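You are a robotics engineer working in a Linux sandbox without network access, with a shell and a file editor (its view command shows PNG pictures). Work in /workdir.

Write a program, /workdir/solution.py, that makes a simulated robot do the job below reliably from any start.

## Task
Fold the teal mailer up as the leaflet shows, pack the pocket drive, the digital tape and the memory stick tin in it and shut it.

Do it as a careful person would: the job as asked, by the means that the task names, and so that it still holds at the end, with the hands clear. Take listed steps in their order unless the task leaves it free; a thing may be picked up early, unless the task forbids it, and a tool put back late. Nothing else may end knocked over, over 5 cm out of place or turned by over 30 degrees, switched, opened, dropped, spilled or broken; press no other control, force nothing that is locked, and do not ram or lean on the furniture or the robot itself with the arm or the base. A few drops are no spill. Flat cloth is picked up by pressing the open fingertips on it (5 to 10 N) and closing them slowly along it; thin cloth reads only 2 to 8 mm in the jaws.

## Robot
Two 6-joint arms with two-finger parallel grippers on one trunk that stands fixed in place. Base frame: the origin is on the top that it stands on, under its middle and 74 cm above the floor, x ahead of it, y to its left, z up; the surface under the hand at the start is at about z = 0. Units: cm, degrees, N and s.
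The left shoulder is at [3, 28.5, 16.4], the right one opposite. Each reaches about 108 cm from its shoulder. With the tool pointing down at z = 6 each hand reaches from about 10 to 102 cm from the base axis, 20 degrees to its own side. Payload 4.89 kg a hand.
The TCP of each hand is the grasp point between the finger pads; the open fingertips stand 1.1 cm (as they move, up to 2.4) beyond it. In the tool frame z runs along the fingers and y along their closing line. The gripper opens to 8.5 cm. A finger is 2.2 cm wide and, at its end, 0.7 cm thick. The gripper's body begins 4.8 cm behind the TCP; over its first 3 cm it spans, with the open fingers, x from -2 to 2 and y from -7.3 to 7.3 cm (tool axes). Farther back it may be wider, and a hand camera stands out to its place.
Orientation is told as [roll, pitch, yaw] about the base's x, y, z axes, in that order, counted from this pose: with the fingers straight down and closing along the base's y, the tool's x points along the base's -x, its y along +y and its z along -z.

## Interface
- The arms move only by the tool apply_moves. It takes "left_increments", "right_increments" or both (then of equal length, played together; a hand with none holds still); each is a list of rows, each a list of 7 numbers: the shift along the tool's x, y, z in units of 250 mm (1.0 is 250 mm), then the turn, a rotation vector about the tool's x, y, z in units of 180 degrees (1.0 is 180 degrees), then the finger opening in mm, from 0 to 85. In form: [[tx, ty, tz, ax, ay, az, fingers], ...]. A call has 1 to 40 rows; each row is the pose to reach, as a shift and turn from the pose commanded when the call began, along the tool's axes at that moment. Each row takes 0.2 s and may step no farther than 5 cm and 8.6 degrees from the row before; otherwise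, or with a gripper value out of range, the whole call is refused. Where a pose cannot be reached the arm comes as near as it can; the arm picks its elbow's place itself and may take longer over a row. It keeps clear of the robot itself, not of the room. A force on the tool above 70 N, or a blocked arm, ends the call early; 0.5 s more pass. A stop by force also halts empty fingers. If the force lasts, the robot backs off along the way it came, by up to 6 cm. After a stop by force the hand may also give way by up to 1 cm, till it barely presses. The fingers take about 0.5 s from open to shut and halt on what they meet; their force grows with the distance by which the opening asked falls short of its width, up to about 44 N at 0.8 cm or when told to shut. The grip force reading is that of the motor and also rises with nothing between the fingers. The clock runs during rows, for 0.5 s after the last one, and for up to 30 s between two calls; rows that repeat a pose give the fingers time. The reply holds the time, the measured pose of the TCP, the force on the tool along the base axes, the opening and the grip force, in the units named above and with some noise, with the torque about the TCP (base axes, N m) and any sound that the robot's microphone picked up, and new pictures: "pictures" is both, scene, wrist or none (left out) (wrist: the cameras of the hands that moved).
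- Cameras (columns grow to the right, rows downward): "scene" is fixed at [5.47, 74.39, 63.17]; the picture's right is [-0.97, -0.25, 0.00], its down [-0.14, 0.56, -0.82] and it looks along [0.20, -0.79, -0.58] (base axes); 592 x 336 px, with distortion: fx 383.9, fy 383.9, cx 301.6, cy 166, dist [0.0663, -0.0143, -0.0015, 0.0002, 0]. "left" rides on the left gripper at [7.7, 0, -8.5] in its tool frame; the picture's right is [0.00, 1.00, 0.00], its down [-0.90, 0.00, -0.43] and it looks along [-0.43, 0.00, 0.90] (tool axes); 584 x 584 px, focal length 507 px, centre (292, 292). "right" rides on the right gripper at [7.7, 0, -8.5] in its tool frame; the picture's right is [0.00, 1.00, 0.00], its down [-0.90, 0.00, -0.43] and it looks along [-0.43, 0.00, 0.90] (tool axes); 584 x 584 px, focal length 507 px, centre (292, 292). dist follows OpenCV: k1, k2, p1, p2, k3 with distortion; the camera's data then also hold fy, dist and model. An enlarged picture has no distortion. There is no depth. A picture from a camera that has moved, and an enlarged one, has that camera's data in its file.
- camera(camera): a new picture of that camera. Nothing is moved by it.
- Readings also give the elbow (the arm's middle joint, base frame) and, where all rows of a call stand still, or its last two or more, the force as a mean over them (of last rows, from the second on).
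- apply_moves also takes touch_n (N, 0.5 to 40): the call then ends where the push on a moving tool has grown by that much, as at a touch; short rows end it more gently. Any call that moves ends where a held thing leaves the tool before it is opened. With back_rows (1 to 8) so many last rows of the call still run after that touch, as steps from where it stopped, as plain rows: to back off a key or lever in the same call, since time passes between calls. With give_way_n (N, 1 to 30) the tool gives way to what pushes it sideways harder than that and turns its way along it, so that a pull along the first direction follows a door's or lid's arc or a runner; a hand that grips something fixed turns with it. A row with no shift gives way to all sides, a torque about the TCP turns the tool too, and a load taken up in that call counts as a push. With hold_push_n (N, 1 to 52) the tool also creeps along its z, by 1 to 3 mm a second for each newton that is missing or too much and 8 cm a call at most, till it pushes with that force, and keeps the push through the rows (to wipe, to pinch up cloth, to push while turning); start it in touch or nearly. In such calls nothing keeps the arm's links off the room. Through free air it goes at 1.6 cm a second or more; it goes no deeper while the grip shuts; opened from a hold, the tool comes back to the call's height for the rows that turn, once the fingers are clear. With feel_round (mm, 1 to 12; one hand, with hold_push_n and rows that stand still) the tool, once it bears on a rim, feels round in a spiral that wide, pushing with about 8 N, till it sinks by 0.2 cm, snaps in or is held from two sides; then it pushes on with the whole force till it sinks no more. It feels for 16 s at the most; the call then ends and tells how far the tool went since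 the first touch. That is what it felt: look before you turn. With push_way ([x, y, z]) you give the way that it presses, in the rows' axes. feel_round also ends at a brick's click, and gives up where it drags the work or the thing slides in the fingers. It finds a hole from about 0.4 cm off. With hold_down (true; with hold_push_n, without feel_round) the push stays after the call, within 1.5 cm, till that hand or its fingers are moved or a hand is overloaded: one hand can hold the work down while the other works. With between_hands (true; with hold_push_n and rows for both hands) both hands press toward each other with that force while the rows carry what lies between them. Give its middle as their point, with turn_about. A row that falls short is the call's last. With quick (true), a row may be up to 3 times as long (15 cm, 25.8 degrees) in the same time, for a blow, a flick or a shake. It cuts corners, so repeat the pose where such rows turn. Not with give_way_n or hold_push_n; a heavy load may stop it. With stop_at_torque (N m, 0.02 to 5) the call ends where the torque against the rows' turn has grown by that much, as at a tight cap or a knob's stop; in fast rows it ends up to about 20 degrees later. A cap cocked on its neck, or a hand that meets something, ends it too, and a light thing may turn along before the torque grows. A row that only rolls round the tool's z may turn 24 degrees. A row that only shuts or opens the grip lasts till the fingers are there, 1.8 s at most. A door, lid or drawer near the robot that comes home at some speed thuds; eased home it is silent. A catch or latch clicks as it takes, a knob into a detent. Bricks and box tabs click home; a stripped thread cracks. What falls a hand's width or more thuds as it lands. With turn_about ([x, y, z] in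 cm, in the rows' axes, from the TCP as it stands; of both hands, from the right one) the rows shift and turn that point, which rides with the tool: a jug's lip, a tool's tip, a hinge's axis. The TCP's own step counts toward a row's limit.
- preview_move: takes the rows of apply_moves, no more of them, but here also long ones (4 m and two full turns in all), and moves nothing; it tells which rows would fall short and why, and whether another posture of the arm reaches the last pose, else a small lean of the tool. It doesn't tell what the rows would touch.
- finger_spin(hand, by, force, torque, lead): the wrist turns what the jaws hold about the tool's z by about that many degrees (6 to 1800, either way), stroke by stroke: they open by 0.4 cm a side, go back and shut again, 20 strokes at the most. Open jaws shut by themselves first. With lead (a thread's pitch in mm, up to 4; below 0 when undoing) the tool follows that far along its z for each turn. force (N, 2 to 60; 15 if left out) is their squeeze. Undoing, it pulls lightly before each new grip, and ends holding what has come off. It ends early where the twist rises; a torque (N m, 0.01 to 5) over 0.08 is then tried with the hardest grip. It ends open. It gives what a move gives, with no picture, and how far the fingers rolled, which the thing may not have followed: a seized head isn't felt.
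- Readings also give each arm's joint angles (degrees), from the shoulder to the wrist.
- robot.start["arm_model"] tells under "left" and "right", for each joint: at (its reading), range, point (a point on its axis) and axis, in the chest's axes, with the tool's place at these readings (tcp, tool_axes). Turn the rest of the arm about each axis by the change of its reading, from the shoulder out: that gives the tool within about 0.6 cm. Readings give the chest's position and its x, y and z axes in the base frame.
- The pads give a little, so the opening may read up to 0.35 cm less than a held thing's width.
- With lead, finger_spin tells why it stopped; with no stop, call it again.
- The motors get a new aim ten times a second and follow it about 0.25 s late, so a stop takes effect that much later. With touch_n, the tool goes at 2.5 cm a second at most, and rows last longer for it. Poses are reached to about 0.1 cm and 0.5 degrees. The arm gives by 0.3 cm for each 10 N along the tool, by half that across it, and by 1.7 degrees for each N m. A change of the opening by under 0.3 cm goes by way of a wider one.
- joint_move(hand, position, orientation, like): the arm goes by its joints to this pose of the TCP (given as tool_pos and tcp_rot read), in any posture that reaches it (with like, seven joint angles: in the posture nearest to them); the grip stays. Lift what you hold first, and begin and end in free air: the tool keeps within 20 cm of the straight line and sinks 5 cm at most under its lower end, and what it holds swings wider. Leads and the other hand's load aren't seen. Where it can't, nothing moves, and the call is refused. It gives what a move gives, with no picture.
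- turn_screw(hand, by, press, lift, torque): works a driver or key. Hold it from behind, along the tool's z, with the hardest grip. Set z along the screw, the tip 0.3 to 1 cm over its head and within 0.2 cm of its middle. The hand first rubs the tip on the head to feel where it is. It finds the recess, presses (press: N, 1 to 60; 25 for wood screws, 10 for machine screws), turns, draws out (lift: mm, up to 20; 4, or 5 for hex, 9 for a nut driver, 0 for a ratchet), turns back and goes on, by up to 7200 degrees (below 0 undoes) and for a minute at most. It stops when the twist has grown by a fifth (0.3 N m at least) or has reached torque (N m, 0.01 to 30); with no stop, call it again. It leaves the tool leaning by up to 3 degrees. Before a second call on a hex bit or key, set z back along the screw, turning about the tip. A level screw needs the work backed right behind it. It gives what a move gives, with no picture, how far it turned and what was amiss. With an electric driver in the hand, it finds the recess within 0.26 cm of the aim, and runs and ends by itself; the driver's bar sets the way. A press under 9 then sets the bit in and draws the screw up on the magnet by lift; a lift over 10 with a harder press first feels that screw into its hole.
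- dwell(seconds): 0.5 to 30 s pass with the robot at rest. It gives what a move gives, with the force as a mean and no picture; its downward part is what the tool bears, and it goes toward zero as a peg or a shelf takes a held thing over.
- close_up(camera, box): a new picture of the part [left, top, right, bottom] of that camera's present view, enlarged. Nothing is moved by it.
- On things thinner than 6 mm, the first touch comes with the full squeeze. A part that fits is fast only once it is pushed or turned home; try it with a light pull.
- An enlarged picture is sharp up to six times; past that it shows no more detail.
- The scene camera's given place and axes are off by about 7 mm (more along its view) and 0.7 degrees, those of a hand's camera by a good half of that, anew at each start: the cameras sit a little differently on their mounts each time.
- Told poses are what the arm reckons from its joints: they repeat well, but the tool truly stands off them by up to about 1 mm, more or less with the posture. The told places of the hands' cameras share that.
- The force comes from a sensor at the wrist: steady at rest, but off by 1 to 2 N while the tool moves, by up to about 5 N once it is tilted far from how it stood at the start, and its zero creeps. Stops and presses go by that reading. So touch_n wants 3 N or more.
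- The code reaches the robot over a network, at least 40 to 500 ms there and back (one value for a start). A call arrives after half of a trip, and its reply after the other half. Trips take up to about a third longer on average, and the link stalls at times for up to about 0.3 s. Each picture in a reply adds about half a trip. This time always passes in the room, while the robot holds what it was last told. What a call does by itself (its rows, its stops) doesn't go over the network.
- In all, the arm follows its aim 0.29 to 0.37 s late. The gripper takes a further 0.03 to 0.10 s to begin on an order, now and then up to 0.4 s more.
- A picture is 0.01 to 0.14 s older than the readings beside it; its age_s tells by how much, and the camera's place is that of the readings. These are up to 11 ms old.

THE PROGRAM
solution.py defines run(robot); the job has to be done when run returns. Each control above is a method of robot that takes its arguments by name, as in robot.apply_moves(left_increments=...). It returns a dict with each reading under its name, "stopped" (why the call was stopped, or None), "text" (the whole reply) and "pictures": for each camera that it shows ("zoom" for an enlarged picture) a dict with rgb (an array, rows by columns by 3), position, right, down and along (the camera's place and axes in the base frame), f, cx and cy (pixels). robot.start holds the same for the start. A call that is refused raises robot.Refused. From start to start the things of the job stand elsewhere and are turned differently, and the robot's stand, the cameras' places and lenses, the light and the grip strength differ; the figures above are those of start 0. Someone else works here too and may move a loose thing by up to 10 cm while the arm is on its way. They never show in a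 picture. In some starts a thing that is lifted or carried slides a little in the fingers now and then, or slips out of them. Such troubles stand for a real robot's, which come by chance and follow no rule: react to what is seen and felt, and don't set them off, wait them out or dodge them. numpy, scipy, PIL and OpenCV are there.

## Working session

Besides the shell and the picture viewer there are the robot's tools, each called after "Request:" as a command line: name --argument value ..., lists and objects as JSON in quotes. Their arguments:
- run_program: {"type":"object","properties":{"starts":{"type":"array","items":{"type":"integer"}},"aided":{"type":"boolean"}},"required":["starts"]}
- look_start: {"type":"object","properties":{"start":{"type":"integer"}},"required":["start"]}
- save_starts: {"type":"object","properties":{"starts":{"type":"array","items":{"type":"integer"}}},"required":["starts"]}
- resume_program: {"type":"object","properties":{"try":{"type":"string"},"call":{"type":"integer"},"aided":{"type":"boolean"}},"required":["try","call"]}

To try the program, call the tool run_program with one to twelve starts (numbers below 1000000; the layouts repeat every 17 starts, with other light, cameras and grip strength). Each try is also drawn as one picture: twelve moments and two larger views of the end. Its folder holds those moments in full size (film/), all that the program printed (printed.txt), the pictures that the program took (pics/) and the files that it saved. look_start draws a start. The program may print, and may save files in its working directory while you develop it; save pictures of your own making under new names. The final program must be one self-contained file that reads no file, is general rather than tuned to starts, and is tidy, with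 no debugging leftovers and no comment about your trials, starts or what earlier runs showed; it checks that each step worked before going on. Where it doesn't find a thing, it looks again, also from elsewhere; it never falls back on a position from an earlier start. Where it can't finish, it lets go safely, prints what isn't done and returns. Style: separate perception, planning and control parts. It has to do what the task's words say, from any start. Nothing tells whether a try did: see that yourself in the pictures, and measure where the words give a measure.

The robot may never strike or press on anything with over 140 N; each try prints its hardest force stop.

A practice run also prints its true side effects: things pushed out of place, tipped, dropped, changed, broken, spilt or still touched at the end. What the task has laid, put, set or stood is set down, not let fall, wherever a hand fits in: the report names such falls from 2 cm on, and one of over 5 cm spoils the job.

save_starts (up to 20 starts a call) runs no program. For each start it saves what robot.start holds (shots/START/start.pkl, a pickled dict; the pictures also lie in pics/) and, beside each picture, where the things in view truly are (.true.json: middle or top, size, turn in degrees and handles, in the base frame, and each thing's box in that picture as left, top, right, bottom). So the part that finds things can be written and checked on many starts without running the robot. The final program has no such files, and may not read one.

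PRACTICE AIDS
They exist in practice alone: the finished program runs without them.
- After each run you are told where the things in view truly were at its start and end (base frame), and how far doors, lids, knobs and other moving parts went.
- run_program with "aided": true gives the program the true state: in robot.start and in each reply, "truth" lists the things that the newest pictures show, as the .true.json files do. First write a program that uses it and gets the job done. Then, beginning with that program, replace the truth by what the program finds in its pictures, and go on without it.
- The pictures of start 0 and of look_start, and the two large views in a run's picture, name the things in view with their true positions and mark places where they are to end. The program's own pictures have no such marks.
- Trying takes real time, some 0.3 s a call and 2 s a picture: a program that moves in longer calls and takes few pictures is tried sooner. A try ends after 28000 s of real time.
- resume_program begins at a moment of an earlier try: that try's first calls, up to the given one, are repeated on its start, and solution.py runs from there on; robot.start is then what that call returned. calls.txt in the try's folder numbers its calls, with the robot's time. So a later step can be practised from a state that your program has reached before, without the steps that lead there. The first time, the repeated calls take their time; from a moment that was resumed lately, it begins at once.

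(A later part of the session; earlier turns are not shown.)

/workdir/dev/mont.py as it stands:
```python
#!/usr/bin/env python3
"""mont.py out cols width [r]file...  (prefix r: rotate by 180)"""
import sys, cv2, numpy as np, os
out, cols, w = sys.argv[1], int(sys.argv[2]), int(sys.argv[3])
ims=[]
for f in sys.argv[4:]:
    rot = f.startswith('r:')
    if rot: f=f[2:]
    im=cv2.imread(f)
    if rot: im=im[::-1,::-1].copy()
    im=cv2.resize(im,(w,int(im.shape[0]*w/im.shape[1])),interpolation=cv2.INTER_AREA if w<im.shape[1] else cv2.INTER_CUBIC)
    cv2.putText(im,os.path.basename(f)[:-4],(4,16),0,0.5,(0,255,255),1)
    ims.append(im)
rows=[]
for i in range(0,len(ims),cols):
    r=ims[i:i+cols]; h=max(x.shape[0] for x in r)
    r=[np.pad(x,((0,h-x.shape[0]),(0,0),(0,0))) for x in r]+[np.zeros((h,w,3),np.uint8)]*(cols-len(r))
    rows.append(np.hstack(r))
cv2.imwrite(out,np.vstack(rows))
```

View /workdir/tmp/m.png

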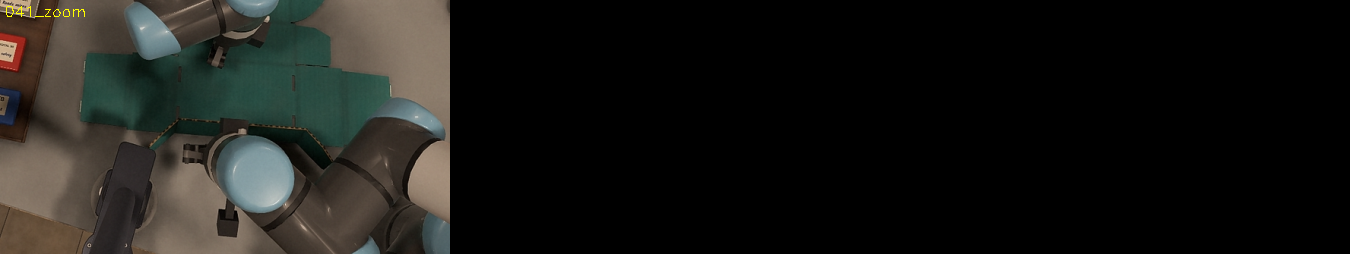

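```bash
cd /workdir && ls -la . src dev && wc -l src/*.py dev/*.py
```

```text
.:
total 76
drwxr-xr-x 10 agent agent  4096 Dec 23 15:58 .
drwxr-xr-x 22 root  root   4096 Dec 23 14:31 ..
drwxr-xr-x  2 agent agent  4096 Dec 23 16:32 __pycache__
drwxr-xr-x  2 agent agent  4096 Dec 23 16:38 dev
drwxr-xr-x  2 agent agent  4096 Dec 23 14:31 pics
drwxr-xr-x 29 agent agent  4096 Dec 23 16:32 runs
drwxr-xr-x 24 agent agent  4096 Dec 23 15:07 shots
-rw-r--r--  1 agent agent 26176 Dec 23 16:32 solution.py
drwxr-xr-x  2 agent agent  4096 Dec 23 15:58 src
drwxr-xr-x  3 agent agent  4096 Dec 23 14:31 start0
drwxr-xr-x  2 agent agent  4096 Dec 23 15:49 tmp

dev:
total 64
drwxr-xr-x  2 agent agent 4096 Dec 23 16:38 .
drwxr-xr-x 10 agent agent 4096 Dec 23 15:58 ..
-rwxr-xr-x  1 agent agent  229 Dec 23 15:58 build.sh
-rw-r--r--  1 agent agent 1231 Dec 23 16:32 exp.py
-rw-r--r--  1 agent agent 2162 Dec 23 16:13 exp_lid.py
-rw-r--r--  1 agent agent 3107 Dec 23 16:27 exp_side.py
-rw-r--r--  1 agent agent 4584 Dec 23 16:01 hooks.py
-rwxr-xr-x  1 agent agent   45 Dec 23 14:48 last.sh
-rw-r--r--  1 agent agent 1950 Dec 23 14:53 lib0.py
-rw-r--r--  1 agent agent 2741 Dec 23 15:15 lib1.py
-rwxr-xr-x  1 agent agent  794 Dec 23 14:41 mont.py
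-rw-r--r--  1 agent agent 1659 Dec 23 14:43 ortho.py
-rw-r--r--  1 agent agent 1527 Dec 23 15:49 plan_view.py
-rwxr-xr-x  1 agent agent  311 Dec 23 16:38 show.sh
-rw-r--r--  1 agent agent  420 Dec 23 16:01 views.py

src:
total 36
drwxr-xr-x  2 agent agent 4096 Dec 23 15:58 .
drwxr-xr-x 10 agent agent 4096 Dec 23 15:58 ..
-rw-r--r--  1 agent agent 7025 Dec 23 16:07 10_model.py
-rw-r--r--  1 agent agent 4240 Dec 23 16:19 40_control.py
-rw-r--r--  1 agent agent 9096 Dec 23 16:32 50_steps.py
  181 src/10_model.py
   91 src/40_control.py
  171 src/50_steps.py
   21 dev/exp.py
   28 dev/exp_lid.py
   44 dev/exp_side.py
   74 dev/hooks.py
   40 dev/lib0.py
   45 dev/lib1.py
   19 dev/mont.py
   25 dev/ortho.py
   25 dev/plan_view.py
    6 dev/views.py
  770 total
```

```bash
cd /workdir && cat src/10_model.py src/40_control.py
```

```text
"""Fold the teal mailer, pack the drive, the tape and the tin in it, and shut it.

Parts: model (card and hand geometry), perception, planning, control, and the job's steps.
Lengths are in cm and angles in degrees. The mailer's own axes are u (along its walls,
to the right), v (from the front wall toward the lid) and z, from the middle of its floor.
"""
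import itertools

import cv2
import numpy as np
from scipy import ndimage, optimize, sparse
from scipy.sparse import csgraph
from scipy.spatial.transform import Rotation

# ======================================================================================
# Model
# ======================================================================================

UP = np.array([0.0, 0.0, 1.0])
HANDS = ('left', 'right')
OTHER = {'left': 'right', 'right': 'left'}
SIGN = {'left': -1, 'right': 1}

# The robot.
ARM_FOOT = {'left': np.array([6.0, 42.0]), 'right': np.array([6.0, -42.0])}
TIP = 2.4                    # shut fingertips beyond the TCP
FINGER_HALF_WIDTH = 1.1
PAD = 0.65                   # thickness of a finger's end

# The blank.
CARD = 0.3
FLOOR_U, FLOOR_V = 9.82, 6.15
WALL, WALL_TOP, INNER_WALL, LID, TUCK = 7.1, 0.71, 6.82, 11.97, 6.48
EAR_U, WING_U = 9.5, 8.67


class Failure(Exception):
    """A step could not be done."""


def turn(axis, degrees):
    return Rotation.from_rotvec(np.asarray(axis, float) * np.radians(degrees)).as_matrix()


def heading(degrees):
    return np.array([np.cos(np.radians(degrees)), np.sin(np.radians(degrees))])


def bearing(vector):
    return np.degrees(np.arctan2(vector[1], vector[0]))


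def wrap(degrees, about=0.0):
    return (degrees - about + 180.0) % 360.0 - 180.0 + about


def rectangle(u0, u1, v0, v1):
    return [(u0, v0), (u1, v0), (u1, v1), (u0, v1)]


def make_panels():
    """Each panel's parent, outward direction, crease distance and convex outline when flat."""
    top, lid_end = FLOOR_V + WALL, FLOOR_V + WALL + LID
    tuck = [(8.25, lid_end), (8.25, 29.7), (7.7, 31.1), (6.3, lid_end + TUCK)]
    panels = {
        'floor': (None, (0, 0), 0, rectangle(-FLOOR_U, FLOOR_U, -FLOOR_V, FLOOR_V)),
        'front': ('floor', (0, -1), FLOOR_V, rectangle(-EAR_U, EAR_U, -top, -FLOOR_V)),
        'back': ('floor', (0, 1), FLOOR_V, rectangle(-EAR_U, EAR_U, FLOOR_V, top)),
        'lid': ('back', (0, 1), top, rectangle(-WING_U, WING_U, top, lid_end)),
        'tuck': ('lid', (0, 1), lid_end, tuck + [(-u, v) for u, v in tuck[::-1]]),
    }
    ear = np.array([(EAR_U, 6.45), (15.05, 6.45), (15.05, 11.5), (12.3, 13.1), (EAR_U, 13.1)])
    wing = np.array([(WING_U, 13.6), (11.5, 15.0), (13.3, 16.8), (14.85, 18.7), (14.85, 22.4), (WING_U, 24.6)])
    a, b, c, d = np.cumsum([FLOOR_U, WALL, WALL_TOP, INNER_WALL])
    for side, s in SIGN.items():
        out = (s, 0)
        panels[side + ' front ear'] = ('front', out, EAR_U, ear * (s, -1))
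        panels[side + ' back ear'] = ('back', out, EAR_U, ear * (s, 1))
        panels[side + ' wing'] = ('lid', out, WING_U, wing * (s, 1))
        panels[side + ' outer'] = ('floor', out, a, rectangle(s * a, s * b, -6.2, 6.2))
        panels[side + ' top'] = (side + ' outer', out, b, rectangle(s * b, s * c, -5.85, 5.85))
        panels[side + ' inner'] = (side + ' top', out, c, [(s * c, -5.85), (s * d, -5.6), (s * d, 5.6), (s * c, 5.85)])
    return {name: (parent, np.array([*out, 0.0]), crease, np.array([(u, v, CARD / 2) for u, v in outline]))
            for name, (parent, out, crease, outline) in panels.items()}


PANELS = make_panels()


def panel_placements(folds):
    """Rotation and shift of each panel in the mailer's axes, for the given crease angles."""
    placed = {'floor': (np.eye(3), np.zeros(3))}
    for name, (parent, out, crease, _) in PANELS.items():
        if parent:
            rot, shift = placed[parent]
            fold = turn((out[1], -out[0], 0), folds.get(name, 0.0))
            pivot = out * crease + UP * CARD / 2
            placed[name] = (rot @ fold, shift + rot @ (pivot - fold @ pivot))
    return placed


class Frame:
    """A place and turn on the table."""

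    def __init__(self, x, y, yaw):
        self.xy = np.array([x, y], float)
        self.yaw = float(yaw)
        self.rot = turn(UP, yaw)

    def to_base(self, points):
        return np.asarray(points, float) @ self.rot.T + [*self.xy, 0.0]

    def from_base(self, points):
        return (np.asarray(points, float) - [*self.xy, 0.0]) @ self.rot

    def direction(self, uv):
        return self.rot[:2, :2] @ np.asarray(uv, float)


BASE = Frame(0, 0, 0)


def finger_length(opening):
    """How far the fingertips stand beyond the TCP at an opening in mm."""
    return TIP - 5.715 * (0.9954 - np.sqrt(1 - (opening / 114.3 - 0.096) ** 2))


class Pose:
    """A hand's waypoint: where its shut fingertips are, its yaw, the lean of its wrist away
    from over them (a level vector, in degrees), its opening (mm) and the speed to get there."""

    def __init__(self, tip, yaw, lean=(0, 0), grip=0.0, speed=22.0):
        self.tip = np.array(tip, float)
        self.yaw = float(yaw)
        self.lean = np.array(lean, float)
        self.grip = float(grip)
        self.speed = speed

    @classmethod
    def from_reading(cls, position, rpy, yaw_near):
        rot = Rotation.from_euler('xyz', rpy, degrees=True).as_matrix()
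        axis = rot[:, 2]
        lean = axis[:2] / max(np.hypot(*axis[:2]), 1e-9) * np.degrees(np.arccos(min(1.0, axis[2])))
        yaw = bearing((turn((lean[1], -lean[0], 0), 1.0) @ rot)[:, 0])
        return cls(np.array(position) - TIP * axis, wrap(yaw, yaw_near), lean)

    @property
    def rot(self):
        return turn((-self.lean[1], self.lean[0], 0), 1.0) @ turn(UP, self.yaw) * [-1.0, 1.0, -1.0]

    @property
    def tcp(self):
        return self.tip - TIP * self.rot[:, 2]

    def but(self, shift=(0, 0, 0), z=None, **changes):
        values = {'tip': self.tip + shift, 'yaw': self.yaw, 'lean': self.lean, 'grip': self.grip, **changes}
        pose = Pose(**values)
        if z is not None:
            pose.tip[2] = z
        return pose

    def toward(self, goal, part):
        return Pose(self.tip + part * (goal.tip - self.tip), self.yaw + part * (goal.yaw - self.yaw),
                    self.lean + part * (goal.lean - self.lean), goal.grip)


def hand_pose(hand, frame, point, camera, lean=(0, 0), grip=0.0, speed=22.0, contact=(0, 0, 0)):
    """The pose that brings the tool's point `contact` (tool axes, from the shut fingertips) to
    `point`, with the hand's camera on the side `camera`. All directions are in `frame`."""
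    yaw = wrap(bearing(-frame.direction(camera)), 40 * SIGN[hand])
    pose = Pose(frame.to_base(point), yaw, frame.direction(lean), grip, speed)
    pose.tip = pose.tip - pose.rot @ contact
    return pose


def on_panel(name, u, v, folds, outside=CARD / 2):
    """Where the blank's point (u, v) on that panel's outer face is, once it is folded so."""
    rot, shift = panel_placements(folds)[name]
    return rot @ [u, v, CARD / 2 - outside] + shift


# ======================================================================================
# Control
# ======================================================================================

ROW_SECONDS = 0.2


class Hands:
    """Moves the two hands through waypoints and keeps their latest readings."""

    def __init__(self, robot):
        self.robot = robot
        self.reply = robot.start
        self.aim = {}
        for hand in HANDS:
            joints = self.reply[hand + '_joint angles']
            self.aim[hand] = Pose((0, 0, 0), SIGN[hand] * (joints[0] - joints[6]), grip=min(85, self.width(hand) * 10))
            self.aim[hand] = self.at(hand)

    def at(self, hand):
        pose = Pose.from_reading(self.reply[hand + '_tool_pos'], self.reply[hand + '_tcp_rot'], self.aim[hand].yaw)
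        return pose.but(grip=self.aim[hand].grip)

    def force(self, hand):
        return np.array(self.reply[hand + '_contact_force'])

    def width(self, hand):
        return self.reply[hand + '_grip_width']

    @staticmethod
    def _row_count(start, goal):
        angle = np.degrees(Rotation.from_matrix(start.rot.T @ start.toward(goal, 0.1).rot).magnitude()) * 10
        way = np.linalg.norm(goal.tip - start.tip)
        return int(np.ceil(max(1, angle / 7.8, way / (goal.speed * ROW_SECONDS) - 1e-6)))

    def _rows(self, paths, in_step):
        """Poses for each row. With in_step, the hands reach their n-th waypoints together."""
        legs = {hand: list(zip([self.aim[hand]] + path, path)) for hand, path in paths.items()}
        counts = {hand: [self._row_count(*leg) for leg in legs[hand]] for hand in legs}
        if in_step:
            counts = dict.fromkeys(counts, np.max(list(counts.values()), axis=0))
        rows = {hand: [a.toward(b, (k + 1) / n) for (a, b), n in zip(legs[hand], counts[hand]) for k in range(n)]
                for hand in legs}
        length = max(map(len, rows.values()))
        return {hand: poses + poses[-1:] * (length - len(poses)) for hand, poses in rows.items()}

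    def _increments(self, hand, poses):
        rot, tcp = self.aim[hand].rot, self.aim[hand].tcp
        return [[*((pose.tcp - tcp) @ rot / 25).tolist(),
                 *(Rotation.from_matrix(rot.T @ pose.rot).as_rotvec() / np.pi).tolist(), pose.grip] for pose in poses]

    def move(self, paths, in_step=False, **options):
        """Runs {hand: [waypoints]}; returns why the robot stopped early, or None."""
        rows = self._rows(paths, in_step)
        for first in range(0, len(next(iter(rows.values()))), 40):
            part = {hand: poses[first:first + 40] for hand, poses in rows.items()}
            self.reply = self.robot.apply_moves(
                **{hand + '_increments': self._increments(hand, poses) for hand, poses in part.items()}, **options)
            for hand, poses in part.items():
                self.aim[hand] = poses[-1]
                free = np.linalg.norm(self.force(hand)) < 1.5
                strayed = np.linalg.norm(self.at(hand).tip - poses[-1].tip) > 1.5
                if self.reply['stopped'] or free or strayed:
                    self.aim[hand] = self.at(hand)
            if self.reply['stopped']:
                return self.reply['stopped']
            if 'out of reach' in self.reply['text']:
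                raise Failure('a hand could not get where it had to go')
        return None

    def wait(self, seconds):
        self.reply = self.robot.dwell(seconds=seconds)

    def feel(self, hand, shift, speed, newtons):
        """Creeps along `shift` until something is touched; tells whether it was."""
        return bool(self.move({hand: [self.aim[hand].but(shift, speed=speed)]}, touch_n=newtons))

    def press_down(self, hand, newtons):
        """Bears down from just above the card, and goes on doing so till the hand is moved."""
        pose = self.aim[hand]
        self.move({hand: [pose] * 6}, hold_push_n=newtons, hold_down=True, push_way=(-UP @ pose.rot).tolist())
        self.aim[hand] = self.at(hand)

    def grip(self, hand, opening):
        self.move({hand: [self.aim[hand].but(grip=opening)]})
        return self.width(hand)

    def picture(self, hand):
        return self.robot.camera(camera=hand)['pictures'][hand]
```

```bash
cd /workdir && cat src/50_steps.py dev/exp.py dev/hooks.py dev/build.sh dev/show.sh
```

```text
# ======================================================================================
# Steps
# ======================================================================================

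def chain_contact(links, folds, lean, inset):
    """Where a fingertip must be (distance out from the first crease, height) to hold a chain of
    panels at these folds from outside, `inset` from the chain's free edge."""
    slopes = np.cumsum(folds)
    edge = sum(link * heading(slope) for link, slope in zip(links, slopes)) + [0, CARD / 2]
    edge = edge + CARD / 2 * heading(slopes[-1] - 90)
    return edge - inset * heading(max(slopes[-1], 90 - lean))


class Pusher:
    """A shut hand that works with its narrow side in an upright plane across a crease."""

    def __init__(self, hand, frame, out, crease, along=0.0, camera=1):
        self.hand, self.frame, self.out, self.camera = hand, frame, np.array(out, float), camera
        self.origin = self.out * crease + np.abs(self.out[::-1]) * along

    def pose(self, reach, z, lean=0.0, speed=22.0):
        return hand_pose(self.hand, self.frame, [*(self.origin + self.out * reach), z], self.camera * self.out,
                         self.out * lean, speed=speed, contact=(-self.camera * FINGER_HALF_WIDTH, 0, 0))

    def where(self, pose):
        corner = self.frame.from_base(pose.tip - self.camera * FINGER_HALF_WIDTH * pose.rot[:, 0])
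        return (corner[:2] - self.origin) @ self.out, corner[2]


def touching(hand, frame, panel, spot, folds, camera, lean, speed=8.0):
    """The pose in which the shut fingertips just touch that spot of a panel's outer face."""
    point = on_panel(panel, *spot, folds)
    normal = frame.rot @ (on_panel(panel, *spot, folds, outside=CARD / 2 + 1) - point)
    pose = hand_pose(hand, frame, point, camera, lean)
    across = np.abs(normal @ pose.rot)
    return pose.but(normal * (FINGER_HALF_WIDTH * across[0] + PAD * across[1]), speed=speed)


def press_on(hands, hand, frame, spot, camera, lean=(0, 0), via=(), meanwhile=()):
    """Sets a shut fingertip on the card and holds it down. The other hand may travel meanwhile."""
    pose = hand_pose(hand, frame, (*spot, CARD + 0.35), camera, lean)
    paths = {hand: [*via, pose.but(z=11), pose.but(z=2), pose.but(speed=8)]}
    if meanwhile:
        paths[OTHER[hand]] = list(meanwhile)
    hands.move(paths)
    hands.press_down(hand, 30)


def lift_edge(hands, pusher, edge, panel, top):
    """Catches a flat panel's free edge with the side of a fingertip and swings it up to `top`."""
    hand, preload, rows = pusher.hand, 0.35, round(top / 9)
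    hands.move({hand: [pusher.pose(edge + 0.8, 2), pusher.pose(edge + 0.8, 0.25, speed=8)]})
    hands.feel(hand, (0, 0, -0.7), 0.25, 3)
    if not hands.feel(hand, (*pusher.frame.direction(-1.8 * pusher.out), 0), 0.45, 4):
        return False
    reach, z = pusher.where(hands.at(hand))
    arc = [pusher.pose(reach - preload * k / 2, z) for k in (1, 2)]
    for k in range(1, rows + 1):
        out, up = panel * heading(top * k / rows)
        arc.append(pusher.pose(reach - preload - panel + out - 0.5 * k / rows, z + up))
    hands.move({hand: arc})
    return np.linalg.norm(hands.force(hand)) > 1.5


def raise_front_wall(hands, frame, hand, u):
    pusher = Pusher(hand, frame, (0, -1), FLOOR_V, u)
    at = lambda fold, inset, lean, speed: pusher.pose(*chain_contact([WALL], [fold], 20, inset), lean, speed)
    press_on(hands, OTHER[hand], frame, (u, 9), (-1, 0.3), meanwhile=[pusher.pose(WALL + 0.8, 20), pusher.pose(WALL + 0.8, 3)])
    lift_edge(hands, pusher, WALL, WALL, 70)
    hands.move({hand: [pusher.pose(WALL + 1, 7, 10), pusher.pose(WALL + 0.3, 1.2, 20, 10)]
                + [at(fold, 2.4, 20, 7) for fold in (32, 45, 60, 75, 90)]
                + [at(112, 2, 15, 7), at(135, 1.5, 10, 7), at(160, 1.4, 0, 0.7)]})
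    hands.wait(3.5)
    hands.move({hand: [at(fold, 1.5, 10, 10) for fold in (135, 110, 85)] + [pusher.pose(2, 11)]})


def handle(hand, frame, z=3.0, grip=0.0, v=-FLOOR_V, speed=22.0):
    """The pose of a hand that holds the front wall."""
    return hand_pose(hand, frame, (4 * SIGN[hand], v, z), (SIGN[hand], 0), grip=grip, speed=speed)


def take_handle(hands, hand, frame, z=3.0, via=(), meanwhile=()):
    paths = {hand: [*via, handle(hand, frame, 11, 46, -6.7), handle(hand, frame, 5, 46, -6.7, 12), handle(hand, frame, z, 46, speed=8)]}
    if meanwhile:
        paths[OTHER[hand]] = list(meanwhile)
    hands.move(paths)
    hands.move({hand: [handle(hand, frame, z)] * 3})


def leave_handle(hand, frame, z=3.0):
    return [handle(hand, frame, z, 30)] * 2 + [handle(hand, frame, 11, 30)]


def raise_back_wall(hands, frame):
    reach = WALL + LID + TUCK
    pusher = Pusher('left', frame, (0, 1), FLOOR_V, 2.5, camera=-1)
    hands.move({'right': [handle('right', frame, 0.95)], 'left': [pusher.pose(reach + 0.8, 15)]})
    lift_edge(hands, pusher, reach, TUCK, 64)
    press_on(hands, 'left', frame, (-18.5, 2), (-1, 0), (-15, 0), via=[pusher.pose(reach + 0.3, 7), pusher.pose(reach - 2, 12)])

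    def folds(back, lid, tuck):
        return {'back': back, 'lid': lid, 'tuck': tuck}

    def beside(u, z, speed=22):
        return hand_pose('right', frame, (u, 29, z), (1, 0), (35, 0), speed=speed, contact=(FINGER_HALF_WIDTH, 0, 0))

    def under(angles, depth):
        return hand_pose('right', frame, on_panel('tuck', 8.25, 29.2, folds(*angles)), (1, 0), (35, 0), speed=6,
                         contact=(-FINGER_HALF_WIDTH, 0, -depth))

    def behind(panel, v, angles, speed=8, lean=15):
        return hand_pose('right', frame, on_panel(panel, 3, v, folds(*angles)), (0, 1), (0, lean), speed=speed,
                         contact=(-FINGER_HALF_WIDTH, 0, 0))

    hands.move({'right': leave_handle('right', frame, 1.2) + [beside(12, 10), beside(12, 2), beside(12, 0.2, 8)]})
    hands.move({'right': [beside(11.5, 0.15, 3), beside(8.8, 0.15, 3)]})
    hands.move({'right': [under((6, 6, 32), 3)] + [under((back, 13, 36), 3.5) for back in (15, 28, 40)]})
    hands.move({'right': [behind('tuck', 27, (62, 13, 33)), behind('lid', 24, (80, 12, 30)), behind('lid', 20, (95, 10, 30)),
                          behind('lid', 15, (108, 5, 30)), behind('back', 11.6, (120, 0, 30))]})
    hands.move({'right': [behind('back', 11.7, (135, 0, 0), lean=10), behind('back', 11.8, (160, 0, 0), 0.7, 5)]})
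    hands.wait(3.5)
    hands.move({'right': [behind('back', 11.6, (back, 0, 0), 10) for back in (135, 115, 95, 75)] + [behind('lid', 20, (75, 0, 0), 20)]})


def fold_ear(hands, frame, hand, wall):
    s, w, name = SIGN[hand], 1 if wall == 'back' else -1, f'{hand} {wall} ear'

    def lean(fold):
        return (45 * s, -np.interp(fold, (40, 100), (0, 14))) if wall == 'back' else (0, 0)

    def free(u, v, z, fold, speed=22):
        return hand_pose(hand, frame, (s * u, w * v, z), (0, -1), lean(fold), speed=speed)

    def at(fold, height, speed=8):
        spot = (s * (EAR_U + 4.2), w * (FLOOR_V + height))
        return touching(hand, frame, name, spot, {wall: 90, name: fold}, (0, -1), lean(fold), speed)

    way = [free(19.5, 4, 6, 0), free(18, 12.3, 4, 0), free(12.5, 12, 3.5, 0, 15)] if wall == 'back' else [free(12.5, 12, 10, 0), free(12.5, 12, 3.5, 0, 15)]
    sweep = [at(fold, np.interp(fold, (40, 120), (3.3, 1.2))) for fold in (-35, -15, 5, 25, 45, 65, 85, 105, 120, 133, 143)]
    hands.move({hand: way + sweep})
    hands.wait(3.5)
    hands.move({hand: [at(fold, 1.1, 12) for fold in (120, 100, 80, 62)] + [free(16, 2.5, 4, 60)] + [free(16, 2, 10, 60)]})


def roll_side(hands, frame, hand):
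    s, along = SIGN[hand], -0.8
    pusher = Pusher(hand, frame, (s, 0), FLOOR_U, along)
    reach = WALL + WALL_TOP + INNER_WALL
    hands.move({hand: [pusher.pose(reach + 0.8, 10)]})
    lift_edge(hands, pusher, reach, INNER_WALL, 70)
    arc = [(8.8, 9), (8.2, 22), (7.2, 35), (6.2, 50), (5.6, 68), (5.6, 88)]
    hands.move({hand: [pusher.pose(reach + 0.5, 7, 15), pusher.pose(reach - 0.3, 1.5, 30, 10)]
                + [pusher.pose(*(radius * heading(slope)), 30, 6) for radius, slope in arc]})
    hands.wait(1.5)

    def jaws(out, z, lean, grip, speed=5):
        """The outer finger's tip at that place beside the outer wall's crease."""
        return hand_pose(hand, frame, (s * (FLOOR_U + out), along, z), (0, -1), (s * lean, 0), grip, speed,
                         contact=(0, -s * grip / 20, finger_length(grip) - TIP))

    hands.move({hand: [pusher.pose(3, 4.5, 30, 10), pusher.pose(6, 3, 30, 10), pusher.pose(11, 4, 30), jaws(11, 7, 40, 0, 22)]})
    hands.move({hand: [jaws(13, 3.6, 40, 64, 10), jaws(6.8, 3.0, 40, 64)]})
    hands.move({hand: [jaws(4.4, 3.9, 40, 60), jaws(2.7, 4.9, 36, 60)]})
    hands.move({hand: [jaws(1.4, 5.3, 32, 60), jaws(0.2, 5.4, 26, 60)]})
    hands.move({hand: [jaws(0.2, 5.0, 17, 56), jaws(0.2, 4.3, 9, 52)]})
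    hands.move({hand: [jaws(0.2, 3.7, 3, 46), jaws(0.2, 3.3, 0, 38)]})
    hands.move({hand: [jaws(0.15, 3.2, 0, grip) for grip in (32, 26, 20, 15, 10)]})
    hands.move({hand: [jaws(-0.35, 3.2, 0, 0)] * 2})
    hands.move({hand: [jaws(-0.35, 2.4, 0, 0, 1)]})


def run(robot):
    robot, H, F = begin(robot)
    raise_front_wall(H, F, 'right', -3)
    F = true_frame()
    take_handle(H, 'right', F, 1.2, meanwhile=[H.aim['left'].but(z=14), Pose((38, 8, 20), -150)])
    F = Frame(16.5, -11, -82)
    H.move({'right': [handle('right', F, 1.2, speed=6)]})
    raise_back_wall(H, F)
    F = true_frame()
    take_handle(H, 'right', F, via=[H.aim['right'].but((1, 0, 0), z=29), handle('right', F, 29, 46)], meanwhile=[H.aim['left'].but(z=14), Pose((33, 22, 16), 0)])
    F = Frame(37, -8, -90)
    H.move({'right': [handle('right', F, speed=8)]})
    fold_ear(H, F, 'left', 'back'); fold_ear(H, F, 'left', 'front')
    H.move({'right': leave_handle('right', F) + [hand_pose('right', F, (20, -2, 11), (0, -1), (20, 0))], 'left': [hand_pose('left', F, (-17, -2, 11), (-1, 0))]})
    press_on(H, 'left', F, (-6.5, -0.7), (-1, 0))
    fold_ear(H, F, 'right', 'back'); fold_ear(H, F, 'right', 'front')
    zoom(robot, F.to_base((0, 0, 5)), 60)
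    roll_side(H, F, 'right')
    zoom(robot, F.to_base((5, 0, 5)), 45)
    H.move({'right': [H.aim['right'].but(grip=30)] * 2 + [H.aim['right'].but(grip=30, z=10), H.aim['right'].but((0, -15, 0), grip=30, z=12)]})
    zoom(robot, F.to_base((5, 0, 5)), 45)
# ---------------- dev hooks ----------------
import json as _json, sys as _sys, pickle as _pickle
np.set_printoptions(suppress=True, linewidth=200)
LOG = open('log.txt', 'w')
def log(*a):
    print(*a, file=LOG); LOG.flush()
SH = {'front wall':'F','back wall':'B','lid':'L','tuck flap':'T','left front ear':'lfe','right front ear':'rfe','left back ear':'lbe','right back ear':'rbe','left outer wall':'lo','left wall top':'lt','left inner wall':'li','right outer wall':'ro','right wall top':'rt','right inner wall':'ri','left lid wing':'lw','right lid wing':'rw'}
TRUTH = {}
SHOWN = {}
def note_truth(r):
    for t in r.get('truth') or []: TRUTH[t['name']] = t
    s = []
    names = [t['name'] for t in r.get('truth') or []]
    if 'teal mailer' in names:
        m = TRUTH['teal mailer']; v = (tuple(m['centre']), m['yaw'], m['tilt'])
        if SHOWN.get('M') != v: s.append(f"M{m['centre']} y{m['yaw']:.0f} t{m['tilt']}"); SHOWN['M'] = v
    for k, v in SH.items():
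        if 'teal mailer ' + k in names:
            a = TRUTH['teal mailer ' + k]['now']
            if abs(a - SHOWN.get(v, 0)) >= 1.5: s.append(f"{v}={a:.0f}"); SHOWN[v] = a
    for k in ('pocket drive', 'digital tape', 'memory stick tin'):
        if k in names:
            m = TRUTH[k]; v = (tuple(m['centre']), m['yaw'], m['tilt'])
            if SHOWN.get(k) != v: s.append(f"{k.split()[-1]}{m['centre']} y{m['yaw']:.0f} t{m['tilt']}"); SHOWN[k] = v
    return ' '.join(s)
def true_frame():
    m = TRUTH['teal mailer']
    return Frame(m['centre'][0], m['centre'][1], m['yaw'])
class Spy:
    """Wraps the robot: logs each call; with PEEK adds a scene picture (for the truth)."""
    def __init__(s, robot, peek):
        s._r = robot; s.start = robot.start; s.Refused = robot.Refused; s.peek = peek; s.n = 0
        log('start', note_truth(robot.start))
    def __getattr__(s, name):
        f = getattr(s._r, name)
        def call(**kw):
            if name == 'apply_moves' and s.peek and 'pictures' not in kw: kw['pictures'] = s.peek
            r = f(**kw); s.n += 1
            fr = _sys._getframe(1); where = []
            while fr and len(where) < 2:
                if fr.f_code.co_name not in ('move', 'call', '<dictcomp>', '<listcomp>', 'go'): where.append(fr.f_code.co_name)
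                fr = fr.f_back
            tru = note_truth(r)
            txt = f"{s.n} {'<'.join(where)} {r.get('t')}"
            if name in ('apply_moves', 'dwell'):
                F = true_frame() if 'teal mailer' in TRUTH else FRAME[0]
                for h in HANDS:
                    if h + '_increments' in kw or np.linalg.norm(r[h + '_contact_force']) > 2:
                        p = Pose.from_reading(r[h + '_tool_pos'], r[h + '_tcp_rot'], 0)
                        txt += f" {h[0].upper() if h + '_increments' in kw else h[0]}"
                        if h + '_increments' in kw: txt += "(%.1f %.1f %.2f) g%.2f " % (*F.from_base(p.tip), r[h + '_grip_width'])
                        txt += "f(%.0f %.0f %.0f)" % tuple(np.array(r[h + '_contact_force']) @ F.rot + 0.0)
                extra = [l for l in r['text'].split('\n') if not l.startswith(('t:', 'left_', 'right_', 'chest', 'left joints', 'right joints', 'pictures', 'truth')) and 'mean' not in l]
                txt += ' ' + ' '.join(e[:110] for e in extra)
            log(txt.replace('-0 ', '0 ').replace('-0)', '0)'), '|', tru)
            if name == 'camera' and kw['camera'] != 'scene':
                _pickle.dump({'pic': r['pictures'][kw['camera']], 'hand': kw['camera'], 'truth': dict(TRUTH), 'reply': {k: v for k, v in LAST[0].items() if k not in ('pictures', 'truth')}}, open(f'view{s.n:03d}.pkl', 'wb'))
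            if name in ('apply_moves', 'dwell'): LAST[0] = r
            return r
        return call
FRAME = [BASE]; LAST = [{}]
def zoom(robot, P, half=50):
    pic = SCENE[0] = SCENE[0] or robot.camera(camera='scene')['pictures']['scene']
    d = np.array(P) - np.array(pic['position']); z = d @ np.array(pic['along'])
    x = pic['cx'] + pic['f'] * (d @ np.array(pic['right'])) / z; y = pic['cy'] + pic['f'] * (d @ np.array(pic['down'])) / z
    return robot.close_up(camera='scene', box=[max(0, int(x - half * 1.4)), max(0, int(y - half)), min(592, int(x + half * 1.4)), min(336, int(y + half))])
SCENE = [None]

def begin(robot, peek='scene'):
    robot = Spy(robot, peek); H = Hands(robot); LAST[0] = robot.start
    SCENE[0] = robot.camera(camera='scene')['pictures']['scene']
    for h in HANDS:
        if robot.start[h + '_grip_force'] > 10 or H.width(h) < 0.15: H.aim[h].grip = 0
    return robot, H, true_frame()
#!/bin/bash
# build.sh [exp file]: dev build with hooks; no argument = final build
cd /workdir
if [ -z "$1" ]; then cat src/*.py > solution.py; else cat src/*.py dev/hooks.py $1 > solution.py; fi
python -m py_compile solution.py
cd /workdir; d=${D:-$(dev/last.sh)}; sed -e 's/<<module>//; s/<run//; s/ g0.00//g; s/: the force on the tool changed[^|]*/ /; s/  */ /g' $d/log.txt | cut -c1-230 | grep -v '^[0-9]* zoom.*| $' | tail -n +${FROM:-1}; echo $d; tail -1 $d/calls.txt; python dev/mont.py tmp/m.png ${1:-3} ${2:-450} $d/pics/*zoom.png
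```

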